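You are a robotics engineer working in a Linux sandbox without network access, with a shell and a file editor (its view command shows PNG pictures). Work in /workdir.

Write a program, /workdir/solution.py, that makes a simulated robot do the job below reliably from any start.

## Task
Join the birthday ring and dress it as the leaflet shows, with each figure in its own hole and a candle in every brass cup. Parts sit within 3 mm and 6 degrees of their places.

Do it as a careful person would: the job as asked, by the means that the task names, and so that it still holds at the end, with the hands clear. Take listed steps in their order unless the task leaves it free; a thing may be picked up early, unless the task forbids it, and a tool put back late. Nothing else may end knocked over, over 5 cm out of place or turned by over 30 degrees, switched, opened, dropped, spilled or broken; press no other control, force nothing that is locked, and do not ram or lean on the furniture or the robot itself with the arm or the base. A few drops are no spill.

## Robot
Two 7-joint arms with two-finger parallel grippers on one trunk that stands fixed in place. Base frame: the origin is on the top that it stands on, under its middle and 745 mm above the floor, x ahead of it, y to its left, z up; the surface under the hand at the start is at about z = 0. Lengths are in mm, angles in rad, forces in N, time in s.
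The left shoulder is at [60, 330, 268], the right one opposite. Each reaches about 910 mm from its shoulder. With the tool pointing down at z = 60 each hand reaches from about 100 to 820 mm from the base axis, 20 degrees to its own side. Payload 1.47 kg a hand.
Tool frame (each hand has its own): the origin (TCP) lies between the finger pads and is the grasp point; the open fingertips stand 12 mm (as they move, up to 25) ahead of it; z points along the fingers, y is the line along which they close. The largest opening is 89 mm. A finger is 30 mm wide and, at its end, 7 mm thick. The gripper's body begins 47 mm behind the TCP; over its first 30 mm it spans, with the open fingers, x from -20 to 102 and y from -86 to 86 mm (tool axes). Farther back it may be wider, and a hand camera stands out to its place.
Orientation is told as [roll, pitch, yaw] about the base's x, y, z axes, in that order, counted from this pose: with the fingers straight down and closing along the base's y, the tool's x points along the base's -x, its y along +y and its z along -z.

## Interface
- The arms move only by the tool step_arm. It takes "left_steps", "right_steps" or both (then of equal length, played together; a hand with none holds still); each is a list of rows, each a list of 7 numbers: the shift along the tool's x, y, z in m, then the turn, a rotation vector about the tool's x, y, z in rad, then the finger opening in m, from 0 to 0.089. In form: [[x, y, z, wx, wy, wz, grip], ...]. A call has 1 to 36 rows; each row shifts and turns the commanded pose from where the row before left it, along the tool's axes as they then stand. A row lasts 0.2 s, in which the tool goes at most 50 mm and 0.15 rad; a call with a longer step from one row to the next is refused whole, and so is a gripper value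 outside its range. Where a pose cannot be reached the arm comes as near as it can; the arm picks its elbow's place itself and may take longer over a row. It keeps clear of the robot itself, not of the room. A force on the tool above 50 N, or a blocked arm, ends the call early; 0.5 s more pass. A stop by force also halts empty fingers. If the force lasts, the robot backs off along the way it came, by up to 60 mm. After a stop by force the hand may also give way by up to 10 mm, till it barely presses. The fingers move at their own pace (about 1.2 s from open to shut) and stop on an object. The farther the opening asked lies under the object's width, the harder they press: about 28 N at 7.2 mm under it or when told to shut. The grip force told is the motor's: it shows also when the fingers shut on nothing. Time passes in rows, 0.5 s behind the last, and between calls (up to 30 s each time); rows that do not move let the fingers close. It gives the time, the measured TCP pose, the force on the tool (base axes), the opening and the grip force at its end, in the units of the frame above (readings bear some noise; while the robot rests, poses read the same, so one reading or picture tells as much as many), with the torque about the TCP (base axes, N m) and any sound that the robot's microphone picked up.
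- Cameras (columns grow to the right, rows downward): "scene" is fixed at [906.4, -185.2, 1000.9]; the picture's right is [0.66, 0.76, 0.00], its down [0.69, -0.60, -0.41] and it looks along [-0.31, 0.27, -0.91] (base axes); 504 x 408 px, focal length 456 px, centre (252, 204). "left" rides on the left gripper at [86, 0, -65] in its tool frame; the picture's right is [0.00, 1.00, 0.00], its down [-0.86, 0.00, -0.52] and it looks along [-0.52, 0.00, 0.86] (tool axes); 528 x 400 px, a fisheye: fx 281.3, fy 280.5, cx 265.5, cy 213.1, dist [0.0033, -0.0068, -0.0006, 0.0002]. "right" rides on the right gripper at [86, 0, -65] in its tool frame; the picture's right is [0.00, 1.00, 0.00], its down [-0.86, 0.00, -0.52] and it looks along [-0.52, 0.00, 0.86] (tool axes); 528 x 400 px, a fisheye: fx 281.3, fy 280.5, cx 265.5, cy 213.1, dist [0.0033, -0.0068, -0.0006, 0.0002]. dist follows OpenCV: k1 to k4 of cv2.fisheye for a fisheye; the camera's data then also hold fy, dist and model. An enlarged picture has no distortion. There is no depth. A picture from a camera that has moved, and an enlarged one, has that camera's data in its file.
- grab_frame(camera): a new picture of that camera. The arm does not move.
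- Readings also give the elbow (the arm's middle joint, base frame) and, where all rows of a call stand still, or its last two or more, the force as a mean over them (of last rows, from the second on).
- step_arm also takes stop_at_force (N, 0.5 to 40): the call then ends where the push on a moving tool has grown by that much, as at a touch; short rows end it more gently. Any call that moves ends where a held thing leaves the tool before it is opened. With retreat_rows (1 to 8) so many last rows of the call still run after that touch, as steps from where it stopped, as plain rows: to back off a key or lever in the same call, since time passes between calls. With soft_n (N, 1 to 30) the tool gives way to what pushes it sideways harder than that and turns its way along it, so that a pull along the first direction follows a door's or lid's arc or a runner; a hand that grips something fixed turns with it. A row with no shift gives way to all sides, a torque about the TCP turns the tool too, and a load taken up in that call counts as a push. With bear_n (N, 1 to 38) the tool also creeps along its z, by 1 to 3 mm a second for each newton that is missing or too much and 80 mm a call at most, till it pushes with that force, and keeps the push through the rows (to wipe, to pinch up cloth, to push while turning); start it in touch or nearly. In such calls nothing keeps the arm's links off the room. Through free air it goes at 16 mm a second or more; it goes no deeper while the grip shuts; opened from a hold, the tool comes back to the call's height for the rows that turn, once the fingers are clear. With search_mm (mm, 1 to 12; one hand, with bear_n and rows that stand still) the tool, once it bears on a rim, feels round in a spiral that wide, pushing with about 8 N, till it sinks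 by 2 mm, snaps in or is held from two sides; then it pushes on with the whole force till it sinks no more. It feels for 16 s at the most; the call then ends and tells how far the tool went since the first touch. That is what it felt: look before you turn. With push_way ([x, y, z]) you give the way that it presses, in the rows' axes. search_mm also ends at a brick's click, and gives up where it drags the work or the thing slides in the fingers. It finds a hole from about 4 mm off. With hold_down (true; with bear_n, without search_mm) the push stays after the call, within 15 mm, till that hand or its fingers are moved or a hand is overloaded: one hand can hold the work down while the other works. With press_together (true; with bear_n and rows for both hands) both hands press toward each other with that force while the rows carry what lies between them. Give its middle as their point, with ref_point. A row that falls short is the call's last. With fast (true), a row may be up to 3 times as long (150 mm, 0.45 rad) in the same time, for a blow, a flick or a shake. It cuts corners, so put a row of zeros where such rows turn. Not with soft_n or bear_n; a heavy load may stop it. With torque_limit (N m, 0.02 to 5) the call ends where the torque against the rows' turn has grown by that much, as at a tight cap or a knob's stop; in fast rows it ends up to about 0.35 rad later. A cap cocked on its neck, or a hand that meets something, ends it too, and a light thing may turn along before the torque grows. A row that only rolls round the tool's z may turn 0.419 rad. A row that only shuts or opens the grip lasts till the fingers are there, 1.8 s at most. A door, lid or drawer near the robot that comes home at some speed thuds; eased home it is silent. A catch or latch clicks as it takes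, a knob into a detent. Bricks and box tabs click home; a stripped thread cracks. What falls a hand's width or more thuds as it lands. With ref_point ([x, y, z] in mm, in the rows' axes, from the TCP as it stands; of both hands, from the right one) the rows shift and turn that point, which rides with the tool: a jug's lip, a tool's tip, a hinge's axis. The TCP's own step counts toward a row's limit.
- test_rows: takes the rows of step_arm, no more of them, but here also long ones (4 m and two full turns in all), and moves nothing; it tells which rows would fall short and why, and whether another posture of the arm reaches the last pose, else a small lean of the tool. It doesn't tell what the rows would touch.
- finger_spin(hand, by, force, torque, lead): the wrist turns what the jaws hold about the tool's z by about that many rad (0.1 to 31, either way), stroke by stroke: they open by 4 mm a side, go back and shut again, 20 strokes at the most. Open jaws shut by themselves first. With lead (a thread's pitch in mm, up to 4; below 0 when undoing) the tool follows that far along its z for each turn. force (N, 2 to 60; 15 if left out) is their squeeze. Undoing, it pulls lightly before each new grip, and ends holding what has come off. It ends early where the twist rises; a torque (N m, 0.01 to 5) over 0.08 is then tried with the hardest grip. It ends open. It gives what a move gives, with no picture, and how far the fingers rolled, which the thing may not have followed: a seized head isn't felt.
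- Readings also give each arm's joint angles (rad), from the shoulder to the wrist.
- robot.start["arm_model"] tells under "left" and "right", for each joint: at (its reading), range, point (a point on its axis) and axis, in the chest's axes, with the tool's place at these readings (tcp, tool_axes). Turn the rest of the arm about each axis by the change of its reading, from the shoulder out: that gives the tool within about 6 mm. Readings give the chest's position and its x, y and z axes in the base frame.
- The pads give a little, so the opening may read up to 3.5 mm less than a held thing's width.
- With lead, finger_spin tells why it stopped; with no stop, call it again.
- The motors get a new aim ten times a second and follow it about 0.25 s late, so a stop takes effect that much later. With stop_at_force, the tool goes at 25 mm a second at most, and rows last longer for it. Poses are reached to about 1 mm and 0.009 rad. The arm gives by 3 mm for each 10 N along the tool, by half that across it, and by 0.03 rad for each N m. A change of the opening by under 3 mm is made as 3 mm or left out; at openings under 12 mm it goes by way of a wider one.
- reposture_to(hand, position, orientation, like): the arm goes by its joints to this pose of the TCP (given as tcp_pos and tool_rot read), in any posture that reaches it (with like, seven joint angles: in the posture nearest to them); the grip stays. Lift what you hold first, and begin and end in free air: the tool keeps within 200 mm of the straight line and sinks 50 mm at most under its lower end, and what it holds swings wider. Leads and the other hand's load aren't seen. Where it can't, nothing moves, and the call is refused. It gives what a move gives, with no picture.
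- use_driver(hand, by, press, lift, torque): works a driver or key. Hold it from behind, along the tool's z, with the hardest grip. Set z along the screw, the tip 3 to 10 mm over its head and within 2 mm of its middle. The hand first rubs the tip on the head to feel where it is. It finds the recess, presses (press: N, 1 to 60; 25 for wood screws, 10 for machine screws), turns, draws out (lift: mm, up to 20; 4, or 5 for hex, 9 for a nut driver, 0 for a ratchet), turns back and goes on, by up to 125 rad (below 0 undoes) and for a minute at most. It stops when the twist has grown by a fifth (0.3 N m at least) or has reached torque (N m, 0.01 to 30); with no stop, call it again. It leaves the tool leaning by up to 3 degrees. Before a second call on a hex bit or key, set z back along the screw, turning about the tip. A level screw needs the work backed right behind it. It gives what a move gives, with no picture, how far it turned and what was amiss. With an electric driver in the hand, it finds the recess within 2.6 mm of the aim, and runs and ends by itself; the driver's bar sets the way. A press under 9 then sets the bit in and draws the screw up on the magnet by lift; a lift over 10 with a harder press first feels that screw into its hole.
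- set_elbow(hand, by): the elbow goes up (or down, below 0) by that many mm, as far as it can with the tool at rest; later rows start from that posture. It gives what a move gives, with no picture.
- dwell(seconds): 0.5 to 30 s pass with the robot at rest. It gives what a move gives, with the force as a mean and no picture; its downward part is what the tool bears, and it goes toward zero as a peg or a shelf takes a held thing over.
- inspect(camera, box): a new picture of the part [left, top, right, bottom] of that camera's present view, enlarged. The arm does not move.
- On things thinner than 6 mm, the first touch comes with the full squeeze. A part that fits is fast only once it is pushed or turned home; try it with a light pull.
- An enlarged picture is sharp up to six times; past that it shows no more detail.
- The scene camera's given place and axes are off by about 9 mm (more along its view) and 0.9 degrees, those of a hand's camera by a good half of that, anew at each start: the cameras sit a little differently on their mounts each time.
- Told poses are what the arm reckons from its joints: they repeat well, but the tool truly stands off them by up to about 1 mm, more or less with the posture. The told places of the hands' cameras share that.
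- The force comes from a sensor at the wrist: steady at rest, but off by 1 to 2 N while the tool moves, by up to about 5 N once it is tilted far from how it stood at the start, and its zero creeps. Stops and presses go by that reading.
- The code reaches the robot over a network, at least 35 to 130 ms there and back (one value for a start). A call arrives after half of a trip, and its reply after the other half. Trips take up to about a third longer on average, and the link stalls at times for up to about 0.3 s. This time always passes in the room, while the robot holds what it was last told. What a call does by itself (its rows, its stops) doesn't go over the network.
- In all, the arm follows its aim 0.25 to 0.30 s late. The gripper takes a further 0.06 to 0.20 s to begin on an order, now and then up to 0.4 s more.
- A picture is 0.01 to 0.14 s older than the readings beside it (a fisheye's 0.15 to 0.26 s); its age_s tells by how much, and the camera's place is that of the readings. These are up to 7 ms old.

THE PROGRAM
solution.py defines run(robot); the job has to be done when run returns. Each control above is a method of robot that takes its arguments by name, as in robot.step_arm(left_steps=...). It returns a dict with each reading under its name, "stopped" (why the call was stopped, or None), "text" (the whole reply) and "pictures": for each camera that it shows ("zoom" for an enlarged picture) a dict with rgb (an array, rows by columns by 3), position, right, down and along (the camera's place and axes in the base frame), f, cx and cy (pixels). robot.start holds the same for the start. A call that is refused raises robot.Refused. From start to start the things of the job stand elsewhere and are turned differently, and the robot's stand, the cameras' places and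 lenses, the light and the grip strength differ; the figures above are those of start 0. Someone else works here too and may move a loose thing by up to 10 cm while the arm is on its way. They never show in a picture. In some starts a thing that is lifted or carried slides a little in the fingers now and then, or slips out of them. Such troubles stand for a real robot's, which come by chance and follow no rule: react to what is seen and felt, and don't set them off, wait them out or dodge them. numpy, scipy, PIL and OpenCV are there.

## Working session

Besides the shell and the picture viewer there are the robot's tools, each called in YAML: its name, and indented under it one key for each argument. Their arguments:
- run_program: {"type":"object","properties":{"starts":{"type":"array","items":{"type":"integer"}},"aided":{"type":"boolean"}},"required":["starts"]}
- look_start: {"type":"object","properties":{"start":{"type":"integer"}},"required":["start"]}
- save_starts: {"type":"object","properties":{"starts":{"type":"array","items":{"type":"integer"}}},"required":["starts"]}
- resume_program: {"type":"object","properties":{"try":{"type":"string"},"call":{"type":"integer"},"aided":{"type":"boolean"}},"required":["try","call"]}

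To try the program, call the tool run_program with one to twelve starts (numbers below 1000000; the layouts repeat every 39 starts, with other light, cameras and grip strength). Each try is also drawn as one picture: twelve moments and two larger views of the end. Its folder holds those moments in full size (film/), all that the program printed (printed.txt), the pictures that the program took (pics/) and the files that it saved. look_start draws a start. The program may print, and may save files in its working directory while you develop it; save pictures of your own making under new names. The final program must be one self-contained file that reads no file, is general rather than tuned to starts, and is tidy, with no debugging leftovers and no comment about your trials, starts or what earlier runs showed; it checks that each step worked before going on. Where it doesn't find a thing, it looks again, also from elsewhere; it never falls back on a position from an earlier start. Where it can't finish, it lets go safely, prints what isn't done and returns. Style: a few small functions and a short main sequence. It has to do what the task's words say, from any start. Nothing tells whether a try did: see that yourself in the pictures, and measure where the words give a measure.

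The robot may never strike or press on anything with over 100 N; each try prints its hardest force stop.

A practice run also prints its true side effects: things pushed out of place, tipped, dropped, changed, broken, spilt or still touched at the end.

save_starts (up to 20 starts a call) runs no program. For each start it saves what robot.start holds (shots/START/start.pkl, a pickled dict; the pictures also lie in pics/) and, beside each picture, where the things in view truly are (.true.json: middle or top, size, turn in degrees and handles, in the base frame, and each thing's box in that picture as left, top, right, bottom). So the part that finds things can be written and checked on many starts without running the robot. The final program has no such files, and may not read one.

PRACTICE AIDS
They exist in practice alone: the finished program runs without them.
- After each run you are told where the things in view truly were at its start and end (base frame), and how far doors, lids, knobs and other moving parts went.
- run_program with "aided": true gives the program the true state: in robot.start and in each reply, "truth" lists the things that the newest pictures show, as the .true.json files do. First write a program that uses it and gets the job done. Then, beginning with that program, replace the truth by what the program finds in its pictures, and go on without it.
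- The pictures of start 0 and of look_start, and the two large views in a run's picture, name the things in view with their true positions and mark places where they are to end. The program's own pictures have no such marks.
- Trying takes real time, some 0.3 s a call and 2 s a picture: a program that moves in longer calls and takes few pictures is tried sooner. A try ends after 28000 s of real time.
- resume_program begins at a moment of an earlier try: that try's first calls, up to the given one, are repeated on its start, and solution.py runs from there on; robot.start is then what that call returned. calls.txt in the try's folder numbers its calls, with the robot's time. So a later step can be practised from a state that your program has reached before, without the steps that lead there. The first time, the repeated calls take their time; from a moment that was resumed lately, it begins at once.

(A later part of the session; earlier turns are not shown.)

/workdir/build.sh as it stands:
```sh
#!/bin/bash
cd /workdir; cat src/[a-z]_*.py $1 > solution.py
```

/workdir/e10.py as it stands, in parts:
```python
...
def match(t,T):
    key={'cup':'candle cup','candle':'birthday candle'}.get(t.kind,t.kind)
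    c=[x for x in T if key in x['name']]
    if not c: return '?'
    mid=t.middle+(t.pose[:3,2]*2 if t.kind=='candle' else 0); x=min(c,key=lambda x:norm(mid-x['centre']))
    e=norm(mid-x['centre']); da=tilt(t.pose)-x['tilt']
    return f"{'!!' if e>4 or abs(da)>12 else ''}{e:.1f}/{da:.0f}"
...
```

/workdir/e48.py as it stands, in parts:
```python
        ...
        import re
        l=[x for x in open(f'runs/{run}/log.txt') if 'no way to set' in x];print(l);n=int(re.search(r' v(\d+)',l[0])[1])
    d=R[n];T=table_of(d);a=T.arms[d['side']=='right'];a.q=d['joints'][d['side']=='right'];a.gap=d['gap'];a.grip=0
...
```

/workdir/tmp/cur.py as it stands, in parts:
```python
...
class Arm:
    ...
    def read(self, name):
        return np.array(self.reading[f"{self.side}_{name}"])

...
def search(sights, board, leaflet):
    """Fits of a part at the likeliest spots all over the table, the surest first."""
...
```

resume_program:
  try: "032_start409"
  call: 257
  aided: true

```text
start 409: the program ran to its end; ended at 645 s after 4 calls; force stops 0; side effects: br cup1 is still touched; picture: runs/034_start409/film.png
truly, at the start (base frame, mm): yellow ring quarter middle [519.0, -265.0, 19.0], turned 90.0 degrees; red ring quarter middle [686.0, -278.0, 18.0], turned 70.0 degrees; blue ring quarter middle [409.0, -218.0, 19.0], turned -123.0 degrees; brass candle cup middle [711.0, -31.0, 14.0], turned -85.0 degrees; brass candle cup middle [652.0, 198.0, 23.0], turned 80.0 degrees; brass candle cup middle [535.0, 158.0, 24.0], turned -144.0 degrees; brass candle cup middle [650.0, 334.0, 14.0], turned 53.0 degrees; birthday candle middle [420.0, 94.0, 49.0], turned 90.0 degrees; birthday candle middle [420.0, 148.0, 49.0], turned 90.0 degrees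; birthday candle middle [420.0, 202.0, 49.0], turned 90.0 degrees; birthday candle middle [420.0, 256.0, 49.0], turned 90.0 degrees; turned toadstool figure middle [514.0, 334.0, 29.0], turned 96.0 degrees; turned fir figure middle [668.0, -96.0, 44.0], turned -149.0 degrees; turned acorn figure middle [466.0, 352.0, 14.0], turned 14.0 degrees; turned gnome figure middle [551.0, 267.0, 45.0], turned 149.0 degrees; green ring quarter middle [425.0, -50.0, 19.0], turned 90.0 degrees
truly, at the end (base frame, mm): yellow ring quarter middle [496.0, -121.0, 19.0], turned 179.0 degrees; red ring quarter middle [566.0, -51.0, 19.0], turned -89.0 degrees; blue ring quarter middle [495.0, 20.0, 19.0], turned -1.0 degrees; brass candle cup middle [712.0, -30.0, 137.0], turned -85.0 degrees; brass candle cup middle [652.0, 198.0, 23.0], turned 80.0 degrees; brass candle cup middle [422.0, -20.0, 31.0], turned -172.0 degrees; brass candle cup middle [650.0, 334.0, 14.0], turned 53.0 degrees; birthday candle middle [420.0, 94.0, 49.0], turned 90.0 degrees; birthday candle middle [420.0, 148.0, 49.0], turned 90.0 degrees; birthday candle middle [420.0, 202.0, 49.0], turned 90.0 degrees; birthday candle middle [420.0, 256.0, 49.0], turned 90.0 degrees; turned toadstool figure middle [514.0, 334.0, 29.0], turned 96.0 degrees; turned fir figure middle [668.0, -96.0, 44.0], turned -149.0 degrees; turned acorn figure middle [466.0, 352.0, 14.0], turned 14.0 degrees; turned gnome figure middle [551.0, 267.0, 45.0], turned 149.0 degrees; birthday ring kit board middle [525.0, -50.0, 12.0], turned 90.0 degrees
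start 644.4 None [718.5, -29.5, 158.2] [-0.007, 0.184, -3.056] 28.8 27.7 [-0.2, 0.0, -0.1] None
    {'centre': [712.0, -30.0, 137.0], 'tilt': 109}
['time: 644.4']
pic None None None None None None None None
    {'centre': [712.0, -30.0, 137.0], 'tilt': 109}
pic None None None None None None None None
    {'centre': [712.0, -30.0, 137.0], 'tilt': 109}
pic None None None None None None None None
    {'centre': [712.0, -30.0, 137.0], 'tilt': 109}
pic None None None None None None None None
    {'centre': [712.0, -30.0, 137.0], 'tilt': 109}
```

```bash
cd /workdir; ./build.sh; cmp solution.py tmp/final_031.py && echo restored; ls -d runs/0[2-3]* | sed 's#runs/##' | awk -F_ '{c[$1]++} END {for (k in c) printf "%s:%d ", k, c[k]; print ""}' | tr ' ' '\n' | sort | tr '\n' ' '; echo; grep -H -E "left the tool" runs/*/log.txt 2>/dev/null | sed -E 's#runs/##; s#/log.txt##' | cut -c1-230 | head -40; grep -H slipped runs/03*/printed.txt
```

```text
restored
 020:12 021:12 022:2 023:12 024:1 025:12 026:2 027:2 028:1 029:12 030:1 031:1 032:12 033:1 034:1 
016_start5:  2286 c946 v277    step_arm {} stopped: stopped in row 8 (right hand): the held thing left the tool; the commanded pose is now the measured one [552.7, -24.9, 78.4] [-0.8, -0.4, 0.9] 2.9 
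017_start1:  1212 c464 v130    step_arm {} stopped: stopped in row 7 (left hand): the held thing left the tool; the commanded pose is now the measured one [438.4, -27.4, 107.7] [0.1, -0.3, 0.9] 0.0 
017_start27:   409 c172 v49    step_arm {} stopped: stopped in row 3 (left hand): the held thing left the tool; the commanded pose is now the measured one [469.8, -178.2, 69.0] [-0.4, -0.5, -0.3] 21.3 
017_start7:   422 c163 v46    step_arm {} stopped: stopped in row 10 (right hand): the held thing left the tool; the commanded pose is now the measured one [625.1, -7.7, 72.0] [-0.7, -0.2, -0.3] 32.8 
020_start39:   541 c220 v60    step_arm {} stopped: stopped in row 3 (right hand): the held thing left the tool; the commanded pose is now the measured one [416.9, -281.4, 68.6] [0.2, -0.2, -0.3] 26.4 
020_start39:   943 c400 v108    step_arm {} stopped: stopped in row 4 (left hand): the held thing left the tool; the commanded pose is now the measured one [662.1, 235.6, 143.6] [0.2, 0.8, 1.0] 0.0 
020_start46:  1253 c529 v142    step_arm {} stopped: stopped in row 12 (left hand): the held thing left the tool; the commanded pose is now the measured one [692.4, 67.9, 62.9] [0.8, 0.9, -0.1] 0.0 
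020_start46:  1441 c596 v163    step_arm {} stopped: stopped in row 6 (right hand): the held thing left the tool; the commanded pose is now the measured one [675.4, 85.5, 133.3] [-0.1, 0.2, 0.3] 0.0 
020_start52:   902 c408 v103    step_arm {} stopped: stopped in row 3 (right hand): the held thing left the tool; the commanded pose is now the measured one [293.2, 51.5, 82.3] [-0.8, 0.0, 0.3] 0.0 
020_start56:   366 c139 v40    step_arm {} stopped: stopped in row 19 (right hand): the held thing left the tool; the commanded pose is now the measured one [675.5, -140.4, 77.6] [0.4, -0.4, -0.2] 22.4 
023_start113:   507 c194 v61    step_arm {} stopped: stopped in row 1 (right hand): the held thing left the tool; the commanded pose is now the measured one [634.8, -294.3, 72.4] [-0.5, 0.2, -0.2] 0.0 
025_start135:   371 c140 v39    step_arm {} stopped: stopped in row 1 (left hand): the held thing left the tool; the commanded pose is now the measured one [472.1, -201.8, 69.0] [-0.1, 0.1, -0.4] 0.0 
025_start135:   784 c334 v91    step_arm {} stopped: stopped in row 8 (left hand): the held thing left the tool; the commanded pose is now the measured one [448.0, -8.8, 91.1] [0.6, 0.2, -0.8] 0.0 
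025_start153:  1057 c473 v120    step_arm {} stopped: stopped in row 1 (left hand): the held thing left the tool; the commanded pose is now the measured one [623.4, 268.4, 95.0] [0.0, 0.0, 0.0] 0.0 
028_start112:  1141 c531 v130    step_arm {} stopped: stopped in row 7 (left hand): the held thing left the tool; the commanded pose is now the measured one [559.0, 139.5, 101.6] [0.4, 0.1, -0.6] 0.0 
029_start157:   706 c271 v79    step_arm {} stopped: stopped in row 11 (left hand): the held thing left the tool; the commanded pose is now the measured one [460.9, 173.2, 110.4] [-0.9, 0.0, -0.3] 0.0 
029_start167:   481 c181 v50    step_arm {} stopped: stopped in row 1 (right hand): the held thing left the tool; the commanded pose is now the measured one [596.9, -162.3, 73.2] [0.0, -0.1, 0.0] 1.2 
029_start167:   845 c323 v89    step_arm {} stopped: stopped in row 3 (left hand): the held thing left the tool; the commanded pose is now the measured one [413.4, 319.8, 83.9] [-0.4, -0.2, 0.0] 0.0 
029_start173:   324 c107 v34    step_arm {} stopped: stopped in row 10 (right hand): the held thing left the tool; the commanded pose is now the measured one [549.7, -185.5, 74.9] [-0.1, 0.2, -0.1] 33.9 
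029_start182:   507 c207 v57    step_arm {} stopped: stopped in row 3 (right hand): the held thing left the tool; the commanded pose is now the measured one [336.6, -351.8, 71.8] [-0.4, 0.3, -0.1] 18.5 
runs/032_start401/printed.txt:Setback: the cup has slipped.
runs/032_start409/printed.txt:Setback: the cup has slipped.
```

```bash
cd /workdir; cat > e61.py <<'EOF'
import glob,re,sys
tot=via=0
for d in sorted(glob.glob('runs/029_*')+glob.glob('runs/03[012]_*')):
    rows=[l.split() for l in open(d+'/calls.txt')]
    s=''.join({'step_arm':'s','inspect':'i','reposture_to':'r','grab_frame':'g'}[r[3]] for r in rows)
    # take = inspect, hover, down, (back), shut, lift, carry..., still, inspect, still, inspect
    n=v=0; at=[]
    for m in re.finditer(r'i(s{4,}[sr]*)sisi',s):
        seg=m.group(1)
        if len(seg)>=5:
            n+=1
            if 'r' in seg: v+=1; at.append((m.start()+1,seg))
    tot+=n; via+=v
    print(d[5:],len(rows),rows[-1][1],n,v,at)
print(tot,via)
EOF
python e61.py
```

```text
029_start156 765 1722.2 15 0 []
029_start157 816 1882.5 15 0 []
029_start163 856 1939.3 16 1 [(504, 'sssssrrss')]
029_start165 723 1651.1 15 0 []
029_start167 820 1934.4 15 0 []
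029_start168 717 1626.5 15 0 []
029_start169 700 1615.3 15 0 []
029_start170 701 1576.0 15 0 []
029_start173 787 1776.0 15 1 [(758, 'sssssrss')]
029_start175 725 1619.7 15 0 []
029_start182 908 2118.5 15 0 []
029_start194 721 1645.1 15 0 []
030_start182 654 1538.3 10 0 []
031_start221 764 1670.9 15 0 []
032_start400 787 1767.9 15 0 []
032_start401 768 1654.8 15 1 [(414, 'sssssrrss')]
032_start402 681 1495.1 15 0 []
032_start403 703 1620.8 15 0 []
032_start404 713 1604.6 15 0 []
032_start405 723 1631.5 15 0 []
032_start406 673 1497.8 15 0 []
032_start407 706 1689.0 15 0 []
032_start408 737 1555.8 15 0 []
032_start409 1164 2942.1 6 0 []
032_start410 828 1995.3 15 0 []
032_start411 754 1612.7 15 0 []
377 3
```

```bash
cd /workdir; cmp solution.py tmp/final_031.py && echo "final file in place"
```

```text
final file in place
```

run_program:
  starts: [412,413,414,415,416,417,418,419,420,421,422,423]

```text
start 412: the program ran to its end; ended at 1749 s after 776 calls; force stops 0; side effects: none; picture: runs/035_start412/film.png
truly, at the start (base frame, mm): yellow ring quarter middle [631.0, -313.0, 19.0], turned -34.0 degrees; red ring quarter middle [725.0, -3.0, 19.0], turned 72.0 degrees; blue ring quarter middle [457.0, -372.0, 19.0], turned -64.0 degrees; brass candle cup middle [724.0, 310.0, 23.0], turned 4.0 degrees; brass candle cup middle [659.0, 317.0, 23.0], turned 17.0 degrees; brass candle cup middle [704.0, 222.0, 23.0], turned 144.0 degrees; brass candle cup middle [650.0, 256.0, 25.0], turned 90.0 degrees; birthday candle middle [470.0, 94.0, 49.0], turned 90.0 degrees; birthday candle middle [470.0, 148.0, 49.0], turned 90.0 degrees; birthday candle middle [470.0, 202.0, 49.0], turned 90.0 degrees; birthday candle middle [470.0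, 256.0, 49.0], turned 90.0 degrees; turned toadstool figure middle [518.0, 225.0, 38.0], turned 97.0 degrees; turned fir figure middle [618.0, 7.0, 23.0], turned -177.0 degrees; turned acorn figure middle [527.0, 352.0, 30.0], turned 46.0 degrees; turned gnome figure middle [610.0, 290.0, 45.0], turned -91.0 degrees; birthday ring leaflet middle [281.0, 4.0, 133.0], turned 88.0 degrees
truly, at the end (base frame, mm): yellow ring quarter middle [546.0, -121.0, 19.0], turned -180.0 degrees; red ring quarter middle [616.0, -51.0, 19.0], turned -90.0 degrees; blue ring quarter middle [546.0, 20.0, 19.0], turned 0.0 degrees; brass candle cup middle [577.0, 22.0, 31.0], turned -44.0 degrees; brass candle cup middle [619.0, -81.0, 31.0], turned -30.0 degrees; brass candle cup middle [515.0, -124.0, 31.0], turned 88.0 degrees; brass candle cup middle [473.0, -20.0, 31.0], turned 18.0 degrees; birthday candle middle [473.0, -20.0, 71.0], turned 67.0 degrees; birthday candle middle [516.0, -124.0, 71.0], turned 44.0 degrees; birthday candle middle [619.0, -81.0, 71.0], turned 39.0 degrees; birthday candle middle [577.0, 22.0, 71.0], turned 51.0 degrees; turned toadstool figure middle [472.0, -81.0, 46.0], turned 65.0 degrees; turned fir figure middle [576.0, -123.0, 52.0], turned -174.0 degrees; turned acorn figure middle [619.0, -21.0, 47.0], turned 20.0 degrees; turned gnome figure middle [516.0, 23.0, 53.0], turned -142.0 degrees
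Setback: the right hand did not get there: it fell short.

start 413: the program ran to its end; ended at 1692 s after 741 calls; force stops 0; side effects: none; picture: runs/035_start413/film.png
truly, at the start (base frame, mm): yellow ring quarter middle [569.0, -315.0, 19.0], turned 90.0 degrees; red ring quarter middle [709.0, -175.0, 19.0], turned -133.0 degrees; blue ring quarter middle [461.0, -375.0, 19.0], turned -56.0 degrees; brass candle cup middle [538.0, -53.0, 23.0], turned 155.0 degrees; brass candle cup middle [622.0, 132.0, 24.0], turned -24.0 degrees; brass candle cup middle [534.0, 289.0, 14.0], turned -16.0 degrees; brass candle cup middle [674.0, 227.0, 24.0], turned -77.0 degrees; birthday candle middle [470.0, 44.0, 49.0], turned 90.0 degrees; birthday candle middle [470.0, 98.0, 49.0], turned 90.0 degrees; birthday candle middle [470.0, 152.0, 49.0], turned 90.0 degrees; birthday candle middle [470.0, 206.0, 49.0], turned 90.0 degrees; turned toadstool figure middle [682.0, 124.0, 38.0], turned 139.0 degrees; turned fir figure middle [450.0, -207.0, 44.0], turned -155.0 degrees; turned acorn figure middle [527.0, 220.0, 39.0], turned 62.0 degrees; turned gnome figure middle [478.0, 269.0, 45.0], turned -171.0 degrees; birthday ring leaflet middle [285.0, -100.0, 133.0], turned 90.0 degrees
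truly, at the end (base frame, mm): yellow ring quarter middle [545.0, -170.0, 19.0], turned 180.0 degrees; red ring quarter middle [616.0, -99.0, 19.0], turned -90.0 degrees; blue ring quarter middle [546.0, -28.0, 19.0], turned 0.0 degrees; brass candle cup middle [472.0, -69.0, 31.0], turned -162.0 degrees; brass candle cup middle [514.0, -173.0, 31.0], turned -57.0 degrees; brass candle cup middle [576.0, -26.0, 31.0], turned -37.0 degrees; brass candle cup middle [619.0, -129.0, 31.0], turned -128.0 degrees; birthday candle middle [472.0, -69.0, 71.0], turned 67.0 degrees; birthday candle middle [514.0, -173.0, 71.0], turned 45.0 degrees; birthday candle middle [619.0, -129.0, 71.0], turned 44.0 degrees; birthday candle middle [575.0, -26.0, 71.0], turned 49.0 degrees; turned toadstool figure middle [472.0, -129.0, 46.0], turned 81.0 degrees; turned fir figure middle [575.0, -173.0, 52.0], turned -154.0 degrees; turned acorn figure middle [619.0, -70.0, 47.0], turned 8.0 degrees; turned gnome figure middle [516.0, -25.0, 53.0], turned 174.0 degrees

start 414: the program ran to its end; ended at 1683 s after 727 calls; force stops 0; side effects: none; picture: runs/035_start414/film.png
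truly, at the start (base frame, mm): yellow ring quarter middle [649.0, -216.0, 19.0], turned 172.0 degrees; red ring quarter middle [665.0, -374.0, 19.0], turned -114.0 degrees; blue ring quarter middle [430.0, -439.0, 19.0], turned -88.0 degrees; brass candle cup middle [536.0, 39.0, 24.0], turned 132.0 degrees; brass candle cup middle [636.0, 51.0, 23.0], turned 56.0 degrees; brass candle cup middle [475.0, 204.0, 23.0], turned -113.0 degrees; brass candle cup middle [600.0, 156.0, 25.0], turned 90.0 degrees; birthday candle middle [420.0, -6.0, 49.0], turned 90.0 degrees; birthday candle middle [420.0, 48.0, 49.0], turned 90.0 degrees; birthday candle middle [420.0, 102.0, 49.0], turned 90.0 degrees; birthday candle middle [420.0, 156.0, 49.0], turned 90.0 degrees; turned toadstool figure middle [467.0, 83.0, 38.0], turned 142.0 degrees; turned fir figure middle [389.0, 204.0, 44.0], turned -111.0 degrees; turned acorn figure middle [575.0, 254.0, 30.0], turned -54.0 degrees; turned gnome figure middle [652.0, 192.0, 45.0], turned -156.0 degrees; green ring quarter middle [425.0, -150.0, 19.0], turned 90.0 degrees
truly, at the end (base frame, mm): yellow ring quarter middle [495.0, -219.0, 19.0], turned 179.0 degrees; red ring quarter middle [566.0, -150.0, 19.0], turned -91.0 degrees; blue ring quarter middle [497.0, -79.0, 19.0], turned -1.0 degrees; brass candle cup middle [423.0, -118.0, 31.0], turned 98.0 degrees; brass candle cup middle [464.0, -221.0, 31.0], turned 6.0 degrees; brass candle cup middle [527.0, -76.0, 31.0], turned -161.0 degrees; brass candle cup middle [568.0, -180.0, 31.0], turned 171.0 degrees; birthday candle middle [423.0, -119.0, 71.0], turned 70.0 degrees; birthday candle middle [464.0, -221.0, 71.0], turned 51.0 degrees; birthday candle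 middle [568.0, -180.0, 71.0], turned 44.0 degrees; birthday candle middle [527.0, -77.0, 71.0], turned 54.0 degrees; turned toadstool figure middle [422.0, -178.0, 46.0], turned 110.0 degrees; turned fir figure middle [524.0, -222.0, 52.0], turned 172.0 degrees; turned acorn figure middle [570.0, -120.0, 47.0], turned -112.0 degrees; turned gnome figure middle [467.0, -76.0, 53.0], turned 141.0 degrees

start 415: the program ran to its end; ended at 1515 s after 704 calls; force stops 0; side effects: none; picture: runs/035_start415/film.png
truly, at the start (base frame, mm): yellow ring quarter middle [574.0, -297.0, 19.0], turned 180.0 degrees; red ring quarter middle [634.0, -212.0, 19.0], turned 179.0 degrees; blue ring quarter middle [424.0, -315.0, 19.0], turned 90.0 degrees; brass candle cup middle [568.0, 72.0, 23.0], turned -179.0 degrees; brass candle cup middle [458.0, 229.0, 23.0], turned 60.0 degrees; brass candle cup middle [597.0, 302.0, 14.0], turned -13.0 degrees; brass candle cup middle [532.0, 229.0, 24.0], turned 153.0 degrees; birthday candle middle [420.0, 44.0, 49.0], turned 90.0 degrees; birthday candle middle [420.0, 98.0, 49.0], turned 90.0 degrees; birthday candle middle [420.0, 152.0, 49.0], turned 90.0 degrees; birthday candle middle [420.0, 206.0, 49.0], turned 90.0 degrees; turned toadstool figure middle [524.0, 300.0, 29.0], turned 53.0 degrees; turned fir figure middle [639.0, -60.0, 44.0], turned 107.0 degrees; turned acorn figure middle [650.0, 160.0, 39.0], turned 133.0 degrees; turned gnome figure middle [570.0, 128.0, 45.0], turned -148.0 degrees; green ring quarter middle [425.0, -100.0, 19.0], turned 90.0 degrees
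truly, at the end (base frame, mm): yellow ring quarter middle [498.0, -171.0, 19.0], turned 179.0 degrees; red ring quarter middle [569.0, -102.0, 19.0], turned -91.0 degrees; blue ring quarter middle [499.0, -31.0, 19.0], turned -1.0 degrees; brass candle cup middle [426.0, -71.0, 31.0], turned 147.0 degrees; brass candle cup middle [468.0, -173.0, 31.0], turned 41.0 degrees; brass candle cup middle [530.0, -29.0, 31.0], turned -155.0 degrees; brass candle cup middle [571.0, -132.0, 31.0], turned 96.0 degrees; birthday candle middle [426.0, -71.0, 71.0], turned 82.0 degrees; birthday candle middle [468.0, -173.0, 71.0], turned 97.0 degrees; birthday candle middle [571.0, -132.0, 71.0], turned 113.0 degrees; birthday candle middle [530.0, -28.0, 71.0], turned 102.0 degrees; turned toadstool figure middle [425.0, -131.0, 46.0], turned -7.0 degrees; turned fir figure middle [528.0, -174.0, 52.0], turned 62.0 degrees; turned acorn figure middle [571.0, -72.0, 47.0], turned 104.0 degrees; turned gnome figure middle [469.0, -28.0, 53.0], turned -174.0 degrees

start 416: the program ran to its end; ended at 2779 s after 1109 calls; force stops 0; side effects: br gnome on the floor; picture: runs/035_start416/film.png
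truly, at the start (base frame, mm): yellow ring quarter middle [469.0, -265.0, 19.0], turned 90.0 degrees; red ring quarter middle [598.0, -309.0, 19.0], turned -81.0 degrees; blue ring quarter middle [341.0, -365.0, 19.0], turned -41.0 degrees; brass candle cup middle [640.0, -116.0, 14.0], turned 11.0 degrees; brass candle cup middle [397.0, 329.0, 14.0], turned -137.0 degrees; brass candle cup middle [459.0, 333.0, 14.0], turned 97.0 degrees; brass candle cup middle [593.0, 336.0, 14.0], turned 123.0 degrees; birthday candle middle [370.0, 94.0, 49.0], turned 90.0 degrees; birthday candle middle [369.0, 147.0, 49.0], turned 91.0 degrees; birthday candle middle [370.0, 202.0, 49.0], turned 90.0 degrees; birthday candle middle [370.0, 256.0, 49.0], turned 90.0 degrees; turned toadstool figure middle [504.0, 184.0, 38.0], turned 179.0 degrees; turned fir figure middle [481.0, 60.0, 44.0], turned 125.0 degrees; turned acorn figure middle [419.0, 224.0, 39.0], turned 68.0 degrees; turned gnome figure middle [395.0, 159.0, 29.0], turned -1.0 degrees; birthday ring leaflet middle [185.0, -36.0, 133.0], turned 85.0 degrees
truly, at the end (base frame, mm): yellow ring quarter middle [444.0, -122.0, 19.0], turned 180.0 degrees; red ring quarter middle [515.0, -51.0, 19.0], turned -90.0 degrees; blue ring quarter middle [445.0, 19.0, 19.0], turned 0.0 degrees; brass candle cup middle [372.0, -21.0, 31.0], turned 39.0 degrees; brass candle cup middle [414.0, -124.0, 31.0], turned -171.0 degrees; brass candle cup middle [518.0, -82.0, 31.0], turned 67.0 degrees; brass candle cup middle [475.0, 21.0, 31.0], turned 82.0 degrees; birthday candle middle [576.0, 29.0, 49.0], turned 171.0 degrees; birthday candle middle [372.0, -184.0, 49.0], turned 77.0 degrees; birthday candle middle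 [370.0, 202.0, 49.0], turned 90.0 degrees; birthday candle middle [370.0, 256.0, 49.0], turned 90.0 degrees; turned toadstool figure middle [372.0, -81.0, 46.0], turned 128.0 degrees; turned fir figure middle [474.0, -124.0, 52.0], turned 92.0 degrees; turned acorn figure middle [518.0, -22.0, 47.0], turned 33.0 degrees
Setback: the blue quarter has slipped.
Setback: the gnome has slipped.
Setback: no gnome is to be found.
Setback: no gnome is to be found.
Setback: no gnome is to be found.
Setback: no gnome is to be found.
Setback: no gnome is to be found.
Setback: no gnome is to be found.
Setback: there is no way to take the gnome.
Setback: no gnome is to be found.
Not done: the gnome at the blue quarter.
Not done: the candle at the green quarter.
Not done: the candle at the yellow quarter.
Not done: the candle at the red quarter.
Not done: the candle at the blue quarter.

start 417: the program ran to its end; ended at 2233 s after 970 calls; force stops 0; side effects: none; picture: runs/035_start417/film.png
truly, at the start (base frame, mm): yellow ring quarter middle [569.0, -165.0, 19.0], turned 90.0 degrees; red ring quarter middle [700.0, -73.0, 19.0], turned -150.0 degrees; blue ring quarter middle [459.0, -191.0, 19.0], turned -107.0 degrees; brass candle cup middle [718.0, 406.0, 23.0], turned -47.0 degrees; brass candle cup middle [618.0, 337.0, 23.0], turned -84.0 degrees; brass candle cup middle [555.0, 432.0, 14.0], turned -65.0 degrees; brass candle cup middle [703.0, 256.0, 23.0], turned -159.0 degrees; birthday candle middle [470.0, 194.0, 49.0], turned 90.0 degrees; birthday candle middle [470.0, 248.0, 49.0], turned 90.0 degrees; birthday candle middle [470.0, 302.0, 49.0], turned 90.0 degrees; birthday candle middle [470.0, 356.0, 49.0], turned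 90.0 degrees; turned toadstool figure middle [638.0, 450.0, 29.0], turned 50.0 degrees; turned fir figure middle [360.0, 334.0, 14.0], turned 73.0 degrees; turned acorn figure middle [492.0, 391.0, 39.0], turned 8.0 degrees; turned gnome figure middle [562.0, 414.0, 34.0], turned 141.0 degrees; birthday ring leaflet middle [288.0, 52.0, 133.0], turned 89.0 degrees
truly, at the end (base frame, mm): yellow ring quarter middle [545.0, -20.0, 19.0], turned 178.0 degrees; red ring quarter middle [617.0, 50.0, 19.0], turned -91.0 degrees; blue ring quarter middle [547.0, 122.0, 19.0], turned -1.0 degrees; brass candle cup middle [619.0, 20.0, 31.0], turned -115.0 degrees; brass candle cup middle [514.0, -21.0, 31.0], turned -145.0 degrees; brass candle cup middle [577.0, 124.0, 31.0], turned -125.0 degrees; brass candle cup middle [474.0, 84.0, 31.0], turned 167.0 degrees; birthday candle middle [474.0, 84.0, 71.0], turned 67.0 degrees; birthday candle middle [514.0, -21.0, 71.0], turned -154.0 degrees; birthday candle middle [619.0, 20.0, 71.0], turned 44.0 degrees; birthday candle middle [577.0, 124.0, 71.0], turned 53.0 degrees; turned toadstool figure middle [472.0, 23.0, 46.0], turned -28.0 degrees; turned fir figure middle [575.0, -23.0, 52.0], turned 82.0 degrees; turned acorn figure middle [620.0, 80.0, 47.0], turned -15.0 degrees; turned gnome figure middle [517.0, 125.0, 53.0], turned -101.0 degrees
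Setback: the gnome is not where it was.
Setback: no gnome is to be found.
Setback: the gnome has slipped.

start 418: the program ran to its end; ended at 1503 s after 669 calls; force stops 0; side effects: none; picture: runs/035_start418/film.png
truly, at the start (base frame, mm): yellow ring quarter middle [594.0, -356.0, 19.0], turned 111.0 degrees; red ring quarter middle [726.0, -387.0, 19.0], turned -116.0 degrees; blue ring quarter middle [460.0, -268.0, 19.0], turned 58.0 degrees; brass candle cup middle [658.0, -46.0, 23.0], turned 155.0 degrees; brass candle cup middle [680.0, 264.0, 23.0], turned 50.0 degrees; brass candle cup middle [530.0, 286.0, 14.0], turned -119.0 degrees; brass candle cup middle [675.0, 209.0, 24.0], turned -85.0 degrees; birthday candle middle [470.0, 44.0, 49.0], turned 90.0 degrees; birthday candle middle [470.0, 98.0, 49.0], turned 90.0 degrees; birthday candle middle [470.0, 152.0, 49.0], turned 90.0 degrees; birthday candle middle [470.0, 206.0, 49.0], turned 90.0 degrees; turned toadstool figure middle [591.0, 282.0, 29.0], turned -90.0 degrees; turned fir figure middle [436.0, 255.0, 44.0], turned 140.0 degrees; turned acorn figure middle [591.0, 207.0, 39.0], turned 136.0 degrees; turned gnome figure middle [704.0, 117.0, 45.0], turned -161.0 degrees; birthday ring leaflet middle [285.0, -100.0, 133.0], turned 90.0 degrees
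truly, at the end (base frame, mm): yellow ring quarter middle [544.0, -171.0, 19.0], turned 180.0 degrees; red ring quarter middle [615.0, -100.0, 19.0], turned -90.0 degrees; blue ring quarter middle [544.0, -30.0, 19.0], turned -1.0 degrees; brass candle cup middle [472.0, -69.0, 31.0], turned 130.0 degrees; brass candle cup middle [618.0, -131.0, 31.0], turned 84.0 degrees; brass candle cup middle [575.0, -28.0, 31.0], turned -144.0 degrees; brass candle cup middle [513.0, -173.0, 31.0], turned -158.0 degrees; birthday candle middle [472.0, -70.0, 71.0], turned 80.0 degrees; birthday candle middle [513.0, -174.0, 71.0], turned 60.0 degrees; birthday candle middle [618.0, -131.0, 71.0], turned 36.0 degrees; birthday candle middle [574.0, -28.0, 71.0], turned 52.0 degrees; turned toadstool figure middle [471.0, -130.0, 46.0], turned -142.0 degrees; turned fir figure middle [574.0, -174.0, 52.0], turned 147.0 degrees; turned acorn figure middle [618.0, -71.0, 47.0], turned 83.0 degrees; turned gnome figure middle [515.0, -27.0, 53.0], turned 161.0 degrees

start 419: the program ran to its end; ended at 1775 s after 769 calls; force stops 0; side effects: none; picture: runs/035_start419/film.png
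truly, at the start (base frame, mm): yellow ring quarter middle [577.0, -80.0, 19.0], turned 168.0 degrees; red ring quarter middle [658.0, -334.0, 19.0], turned 136.0 degrees; blue ring quarter middle [368.0, -451.0, 19.0], turned -33.0 degrees; brass candle cup middle [696.0, -170.0, 13.0], turned -121.0 degrees; brass candle cup middle [557.0, 166.0, 23.0], turned 61.0 degrees; brass candle cup middle [620.0, 209.0, 23.0], turned 156.0 degrees; brass candle cup middle [600.0, 102.0, 25.0], turned -39.0 degrees; birthday candle middle [420.0, -6.0, 49.0], turned 90.0 degrees; birthday candle middle [420.0, 48.0, 49.0], turned 90.0 degrees; birthday candle middle [420.0, 102.0, 49.0], turned 90.0 degrees; birthday candle middle [420.0, 156.0, 49.0], turned 90.0 degrees; turned toadstool figure middle [510.0, 102.0, 40.0], turned 90.0 degrees; turned fir figure middle [462.0, -5.0, 44.0], turned -52.0 degrees; turned acorn figure middle [650.0, 71.0, 39.0], turned -67.0 degrees; turned gnome figure middle [510.0, 48.0, 47.0], turned 90.0 degrees; green ring quarter middle [425.0, -150.0, 19.0], turned 90.0 degrees
truly, at the end (base frame, mm): yellow ring quarter middle [496.0, -220.0, 19.0], turned 180.0 degrees; red ring quarter middle [566.0, -151.0, 19.0], turned -90.0 degrees; blue ring quarter middle [496.0, -79.0, 19.0], turned -1.0 degrees; brass candle cup middle [422.0, -119.0, 31.0], turned -168.0 degrees; brass candle cup middle [569.0, -181.0, 31.0], turned 6.0 degrees; brass candle cup middle [526.0, -77.0, 31.0], turned 98.0 degrees; brass candle cup middle [466.0, -223.0, 31.0], turned -89.0 degrees; birthday candle middle [422.0, -119.0, 71.0], turned 89.0 degrees; birthday candle middle [466.0, -223.0, 71.0], turned 49.0 degrees; birthday candle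 middle [568.0, -181.0, 71.0], turned 44.0 degrees; birthday candle middle [526.0, -76.0, 71.0], turned 63.0 degrees; turned toadstool figure middle [422.0, -180.0, 46.0], turned 62.0 degrees; turned fir figure middle [526.0, -223.0, 52.0], turned -96.0 degrees; turned acorn figure middle [569.0, -121.0, 47.0], turned -98.0 degrees; turned gnome figure middle [466.0, -77.0, 53.0], turned 77.0 degrees
Setback: the yellow quarter is not where it was.

start 420: the program ran to its end; ended at 1850 s after 806 calls; force stops 0; side effects: none; picture: runs/035_start420/film.png
truly, at the start (base frame, mm): yellow ring quarter middle [513.0, -367.0, 19.0], turned 88.0 degrees; red ring quarter middle [635.0, -350.0, 19.0], turned -144.0 degrees; blue ring quarter middle [424.0, -315.0, 19.0], turned 90.0 degrees; brass candle cup middle [467.0, 14.0, 23.0], turned 21.0 degrees; brass candle cup middle [654.0, 212.0, 23.0], turned 110.0 degrees; brass candle cup middle [648.0, 266.0, 23.0], turned 72.0 degrees; brass candle cup middle [479.0, 144.0, 23.0], turned -54.0 degrees; birthday candle middle [420.0, 44.0, 49.0], turned 90.0 degrees; birthday candle middle [420.0, 98.0, 49.0], turned 90.0 degrees; birthday candle middle [420.0, 152.0, 49.0], turned 90.0 degrees; birthday candle middle [420.0, 206.0, 49.0], turned 90.0 degrees; turned toadstool figure middle [541.0, 258.0, 38.0], turned 17.0 degrees; turned fir figure middle [546.0, 44.0, 44.0], turned 153.0 degrees; turned acorn figure middle [598.0, 256.0, 39.0], turned 179.0 degrees; turned gnome figure middle [545.0, 137.0, 45.0], turned -54.0 degrees; birthday ring leaflet middle [238.0, -162.0, 133.0], turned 89.0 degrees
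truly, at the end (base frame, mm): yellow ring quarter middle [495.0, -174.0, 19.0], turned -180.0 degrees; red ring quarter middle [566.0, -102.0, 19.0], turned -90.0 degrees; blue ring quarter middle [495.0, -32.0, 19.0], turned 0.0 degrees; brass candle cup middle [465.0, -177.0, 31.0], turned -33.0 degrees; brass candle cup middle [569.0, -133.0, 31.0], turned 54.0 degrees; brass candle cup middle [526.0, -29.0, 31.0], turned 38.0 degrees; brass candle cup middle [422.0, -73.0, 31.0], turned -84.0 degrees; birthday candle middle [423.0, -73.0, 71.0], turned 91.0 degrees; birthday candle middle [465.0, -177.0, 71.0], turned 29.0 degrees; birthday candle middle [569.0, -133.0, 71.0], turned 51.0 degrees; birthday candle middle [526.0, -29.0, 71.0], turned 15.0 degrees; turned toadstool figure middle [421.0, -134.0, 46.0], turned -45.0 degrees; turned fir figure middle [525.0, -177.0, 52.0], turned 116.0 degrees; turned acorn figure middle [569.0, -72.0, 47.0], turned 139.0 degrees; turned gnome figure middle [466.0, -30.0, 53.0], turned -24.0 degrees
Setback: the cup is not where it was.

start 421: the program ran to its end; ended at 1383 s after 663 calls; force stops 0; side effects: none; picture: runs/035_start421/film.png
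truly, at the start (base frame, mm): yellow ring quarter middle [606.0, 22.0, 19.0], turned 23.0 degrees; red ring quarter middle [595.0, -284.0, 19.0], turned -9.0 degrees; blue ring quarter middle [348.0, -223.0, 19.0], turned 83.0 degrees; brass candle cup middle [509.0, 130.0, 23.0], turned -126.0 degrees; brass candle cup middle [440.0, 400.0, 14.0], turned 109.0 degrees; brass candle cup middle [425.0, 316.0, 23.0], turned -119.0 degrees; brass candle cup middle [585.0, 283.0, 23.0], turned 138.0 degrees; birthday candle middle [370.0, 144.0, 49.0], turned 90.0 degrees; birthday candle middle [370.0, 198.0, 49.0], turned 90.0 degrees; birthday candle middle [370.0, 252.0, 49.0], turned 90.0 degrees; birthday candle middle [370.0, 306.0, 49.0], turned 90.0 degrees; turned toadstool figure middle [505.0, 397.0, 29.0], turned 43.0 degrees; turned fir figure middle [335.0, 352.0, 44.0], turned -139.0 degrees; turned acorn figure middle [567.0, 356.0, 39.0], turned 165.0 degrees; turned gnome figure middle [410.0, 197.0, 45.0], turned 78.0 degrees; birthday ring kit board middle [475.0, 0.0, 12.0], turned 90.0 degrees
truly, at the end (base frame, mm): yellow ring quarter middle [448.0, -70.0, 19.0], turned 179.0 degrees; red ring quarter middle [519.0, 0.0, 19.0], turned -90.0 degrees; blue ring quarter middle [449.0, 72.0, 19.0], turned -1.0 degrees; brass candle cup middle [375.0, 32.0, 31.0], turned -147.0 degrees; brass candle cup middle [480.0, 74.0, 31.0], turned 85.0 degrees; brass candle cup middle [418.0, -73.0, 31.0], turned -154.0 degrees; brass candle cup middle [521.0, -30.0, 31.0], turned 90.0 degrees; birthday candle middle [375.0, 32.0, 71.0], turned 80.0 degrees; birthday candle middle [418.0, -73.0, 71.0], turned 82.0 degrees; birthday candle middle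 [521.0, -30.0, 71.0], turned 94.0 degrees; birthday candle middle [480.0, 74.0, 71.0], turned 84.0 degrees; turned toadstool figure middle [375.0, -29.0, 46.0], turned -30.0 degrees; turned fir figure middle [478.0, -73.0, 52.0], turned 140.0 degrees; turned acorn figure middle [523.0, 30.0, 47.0], turned 98.0 degrees; turned gnome figure middle [419.0, 75.0, 53.0], turned 62.0 degrees

start 422: the program ran to its end; ended at 1596 s after 740 calls; force stops 0; side effects: none; picture: runs/035_start422/film.png
truly, at the start (base frame, mm): yellow ring quarter middle [449.0, -295.0, 19.0], turned 21.0 degrees; red ring quarter middle [673.0, -294.0, 19.0], turned -38.0 degrees; blue ring quarter middle [633.0, -54.0, 19.0], turned -150.0 degrees; brass candle cup middle [655.0, 209.0, 23.0], turned -104.0 degrees; brass candle cup middle [461.0, 156.0, 23.0], turned 90.0 degrees; brass candle cup middle [539.0, 309.0, 23.0], turned 102.0 degrees; brass candle cup middle [447.0, 311.0, 23.0], turned -64.0 degrees; birthday candle middle [420.0, 94.0, 49.0], turned 90.0 degrees; birthday candle middle [420.0, 148.0, 49.0], turned 90.0 degrees; birthday candle middle [420.0, 202.0, 49.0], turned 90.0 degrees; birthday candle middle [420.0, 256.0, 49.0], turned 90.0 degrees; turned toadstool figure middle [554.0, 233.0, 38.0], turned -22.0 degrees; turned fir figure middle [333.0, -202.0, 26.0], turned 110.0 degrees; turned acorn figure middle [648.0, 289.0, 39.0], turned 6.0 degrees; turned gnome figure middle [544.0, 148.0, 45.0], turned 62.0 degrees; green ring quarter middle [425.0, -50.0, 19.0], turned 90.0 degrees
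truly, at the end (base frame, mm): yellow ring quarter middle [496.0, -121.0, 19.0], turned -180.0 degrees; red ring quarter middle [566.0, -50.0, 19.0], turned -90.0 degrees; blue ring quarter middle [495.0, 21.0, 19.0], turned 0.0 degrees; brass candle cup middle [466.0, -124.0, 31.0], turned -157.0 degrees; brass candle cup middle [422.0, -19.0, 31.0], turned 70.0 degrees; brass candle cup middle [568.0, -81.0, 31.0], turned 68.0 degrees; brass candle cup middle [526.0, 23.0, 31.0], turned -104.0 degrees; birthday candle middle [422.0, -19.0, 71.0], turned 88.0 degrees; birthday candle middle [466.0, -123.0, 71.0], turned 49.0 degrees; birthday candle middle [568.0, -81.0, 71.0], turned 55.0 degrees; birthday candle middle [525.0, 24.0, 71.0], turned 135.0 degrees; turned toadstool figure middle [422.0, -80.0, 46.0], turned -81.0 degrees; turned fir figure middle [526.0, -124.0, 52.0], turned 54.0 degrees; turned acorn figure middle [569.0, -20.0, 47.0], turned -44.0 degrees; turned gnome figure middle [466.0, 24.0, 53.0], turned 51.0 degrees

start 423: the program ran to its end; ended at 1839 s after 842 calls; force stops 0; side effects: none; picture: runs/035_start423/film.png
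truly, at the start (base frame, mm): yellow ring quarter middle [621.0, -311.0, 19.0], turned 86.0 degrees; red ring quarter middle [706.0, 14.0, 19.0], turned 159.0 degrees; blue ring quarter middle [517.0, -176.0, 19.0], turned 68.0 degrees; brass candle cup middle [721.0, -137.0, 23.0], turned -115.0 degrees; brass candle cup middle [478.0, 348.0, 23.0], turned -59.0 degrees; brass candle cup middle [701.0, 341.0, 23.0], turned 3.0 degrees; brass candle cup middle [585.0, 380.0, 14.0], turned 117.0 degrees; birthday candle middle [470.0, 144.0, 49.0], turned 90.0 degrees; birthday candle middle [470.0, 198.0, 49.0], turned 90.0 degrees; birthday candle middle [470.0, 252.0, 49.0], turned 90.0 degrees; birthday candle middle [470.0, 306.0, 49.0], turned 90.0 degrees; turned toadstool figure middle [560.0, 252.0, 40.0], turned 90.0 degrees; turned fir figure middle [351.0, 358.0, 14.0], turned -87.0 degrees; turned acorn figure middle [690.0, 273.0, 39.0], turned -76.0 degrees; turned gnome figure middle [607.0, 287.0, 45.0], turned -5.0 degrees; green ring quarter middle [475.0, 0.0, 19.0], turned 90.0 degrees
truly, at the end (base frame, mm): yellow ring quarter middle [547.0, -70.0, 19.0], turned -179.0 degrees; red ring quarter middle [616.0, 2.0, 19.0], turned -89.0 degrees; blue ring quarter middle [545.0, 70.0, 19.0], turned 1.0 degrees; brass candle cup middle [472.0, 30.0, 31.0], turned -56.0 degrees; brass candle cup middle [517.0, -73.0, 31.0], turned -102.0 degrees; brass candle cup middle [619.0, -28.0, 31.0], turned -61.0 degrees; brass candle cup middle [575.0, 73.0, 31.0], turned 70.0 degrees; birthday candle middle [472.0, 30.0, 71.0], turned 77.0 degrees; birthday candle middle [516.0, -73.0, 71.0], turned 71.0 degrees; birthday candle middle [619.0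, -28.0, 71.0], turned 38.0 degrees; birthday candle middle [575.0, 74.0, 71.0], turned 81.0 degrees; turned toadstool figure middle [473.0, -31.0, 46.0], turned 47.0 degrees; turned fir figure middle [577.0, -72.0, 52.0], turned 98.0 degrees; turned acorn figure middle [618.0, 31.0, 47.0], turned -108.0 degrees; turned gnome figure middle [515.0, 73.0, 53.0], turned -40.0 degrees
Setback: the cup has slipped.
```

```bash
cd /workdir; python - <<'EOF'
rows=[l.split() for l in open('runs/035_start416/calls.txt')]
s=''.join({'step_arm':'s','inspect':'i','reposture_to':'r','grab_frame':'g'}[r[3]] for r in rows)
import re
print([ (m.start()+1, rows[m.start()][1]) for m in re.finditer(r'g[sr]{1,5}g[sr]{1,8}g[sr]+g[sr]+g[sr]+g',s)][:12])
for a in range(0,len(s),100): print(a+1,s[a:a+100],rows[a][1])
EOF
```

```text
[(40, '99.9'), (54, '150.8'), (213, '503.5'), (227, '554.2'), (635, '1429.3'), (649, '1481.5'), (682, '1579.9'), (696, '1629.3'), (728, '1718.7'), (741, '1758.8'), (772, '1845.3'), (785, '1890.8')]
1 rrrrsgrsgrssissississirrssissississirrsgrsgsgsgssgsgsgsgrrsgsgssgsgsgssgrrssissississississirrssissi 2.1
101 ssississssssisssssrrssississsississssssisissssssissississississississssssisissssssissississississsis 290.4
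201 ssisssssrrssgrsgsgsgssgsgsgsgrrsgsgsgsgsgssgrssississsissississisrrssississsississsssssisssssrrssiss 487.6
301 isssississsssssisissssssississsissississsississssssisisssssssississirssississsississsssssisisssssrrs 740.0
401 sississirrssississsississsssssisisssssrssississirrssississsississssssisisssssrrssississirrssississsi 958.8
501 ssissssssisisssssssrrssississirrssississississssssisisssssrssississirrssississsississssssisisssssrss 1166.3
601 ississirrssississsirrsssisssssrsrsgrsgsgsgssgsgsgssgrrsgsgssgsgsgsgrrssississirrsgrsgsgsgssgsgsgsgrr 1347.2
701 sgsgssgsgsgsgrrssississirrsgrsgsgsgsgsgsgssgrrsgsgsgsgsgsgrssississirrsgrsgsgsgsgsgsgsgrrsgsgssgsgsg 1642.0
801 sgssississsirssississsirsgrsgsgsgssgsgsgsgrrsgsgsgsgsgsgssississsissississsirrssississsirsgrsgsgsgss 1932.3
901 gsgsgsgrsgsgsgsgsgsgrrssississirrsgrsgsgsgsgsgsgsgrrsgsgsgsgsgssgrrssissississississsissississississ 2237.9
1001 issisrrssississsississssssisssssrssississisrsgrsgsgsgsgsgsgssgrrsgsgssgsgsgsgssissississississirrssi 2502.7
1101 ssisssirr 2759.2
```

View /workdir/runs/035_start416/film.png

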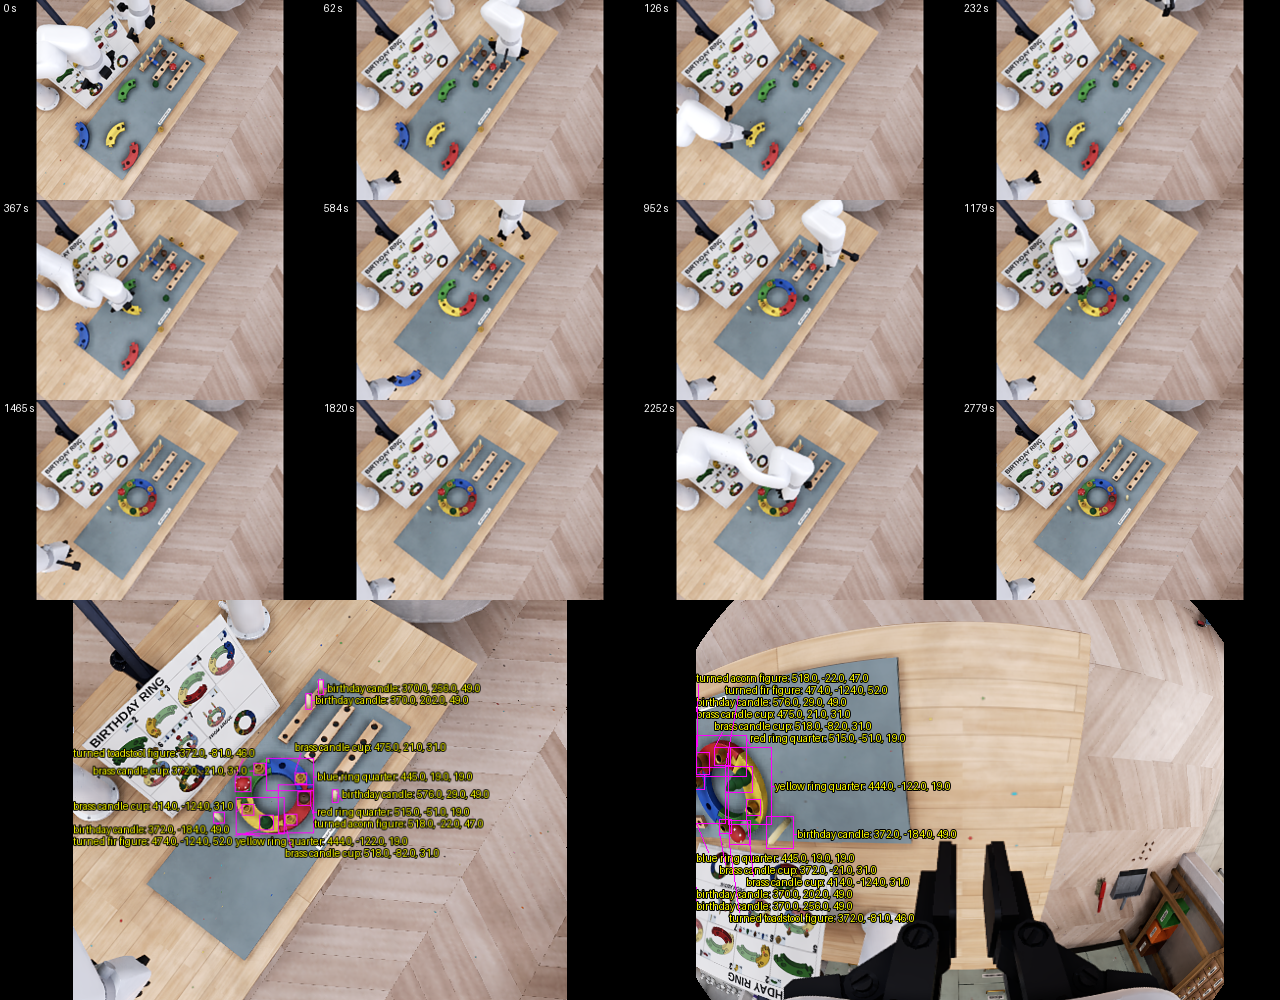

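```bash
cd /workdir; cat > e62.py <<'EOF'
import glob,re
tot=via=0
for d in sorted(glob.glob('runs/02[3-9]_*')+glob.glob('runs/030_*')):
    try: L=open(d+'/log.txt').read().splitlines()
    except: continue
    rows=[l.split() for l in open(d+'/calls.txt')]
    s=''.join({'step_arm':'s','inspect':'i','reposture_to':'r','grab_frame':'g'}[r[3]] for r in rows)
    for k,l in enumerate(L):
        if ' took ' in l:
            c=int(re.search(r'c(\d+)',l).group(1)); tot+=1
            seg=re.match(r'[sr]*',s[c:]).group(0)
            slipped='left the tool' in L[k+1]+L[k+2]
            if 'r' in seg and not (slipped and seg.index('r')>=2 and seg[:2]=='ss' and False):
                plan=[x for x in L[:k] if ' plan ' in x and 'no plan' not in x][-1]
                print(d[5:],c,seg,'SLIP' if slipped else '',plan[18:120]); via+=not slipped
print(tot,via)
EOF
python e62.py; sed -n 618,636p runs/035_start416/calls.txt | tr '\n' ';'
```

```text
023_start100 144 rrss  plan yellow 1 right cost 2.2 lean 0 phi -0 w44.0 d[ -3. -16.   5.] 0s
023_start103 778 rss   plan candle 24 right cost 1.0 lean 0 phi -0 w12.0 d[ 0.  0. 44.] 0s
023_start113 193 sssrrs SLIP plan red 1 right cost 1.6 lean 0 phi -0 w44.0 d[-1.  0.  5.] 0s
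023_start98 279 rrss  plan cup 80 right cost 7.2 lean 12 phi -100 w19.5 d[ 1.  0. 34.] 4s
024_start120 676 srrrss   plan candle 24 left cost 1.2 lean 0 phi -0 w12.0 d[ 0.  0. 44.] 0s
025_start135 333 sssrrs SLIP plan cup 24 left cost 1.6 lean 0 phi -0 w19.5 d[ 0.  0. 17.] 0s
025_start153 472 sssrs SLIP  plan acorn 24 left cost 0.5 lean 0 phi -0 w30.0 d[ 0.  0. 28.] 0s
028_start112 530 sssrs SLIP  plan acorn 24 left cost 0.7 lean 0 phi -0 w30.0 d[ 0.  0. 28.] 0s
029_start157 270 sssrs SLIP plan cup 24 left cost 1.7 lean 0 phi -0 w19.5 d[ 0.  0. 17.] 0s
029_start163 508 srrsss   plan fir 24 left cost 10.9 lean 50 phi -50 w27.4 d[-3.  0. 28.] 1s
029_start167 180 sssrs SLIP plan red 1 right cost 1.0 lean 0 phi -0 w44.0 d[-1.  0.  5.] 0s
029_start173 106 sssrs SLIP lan yellow 1 right cost 1.2 lean 0 phi -0 w44.0 d[ -3. -16.   5.] 0s
029_start173 762 srsss   plan candle 24 left cost 0.7 lean 0 phi -0 w12.0 d[ 0.  0. 44.] 0s
029_start175 258 srss  plan cup 80 right cost 9.9 lean 10 phi 120 w29.5 d[ 2.  0. 27.] 8s
029_start182 649 sssssssrs   plan gnome 80 right cost 13.1 lean 0 phi 70 w22.4 d[-3.  0. 35.] 3s
664 8
618 1392.4 s step_arm;619 1392.5 s inspect;620 1400.3 s reposture_to;621 1401.5 s reposture_to;622 1409.5 s step_arm;623 1412.6 s step_arm;624 1413.4 s step_arm;625 1413.5 s inspect;626 1414.3 s step_arm;627 1416.3 s step_arm;628 1417.5 s step_arm;629 1418.7 s step_arm;630 1420.2 s step_arm;631 1422.9 s reposture_to;632 1424.1 s step_arm;633 1425.8 s reposture_to;634 1429.3 s step_arm;635 1429.3 s grab_frame;636 1431.6 s reposture_to;
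```

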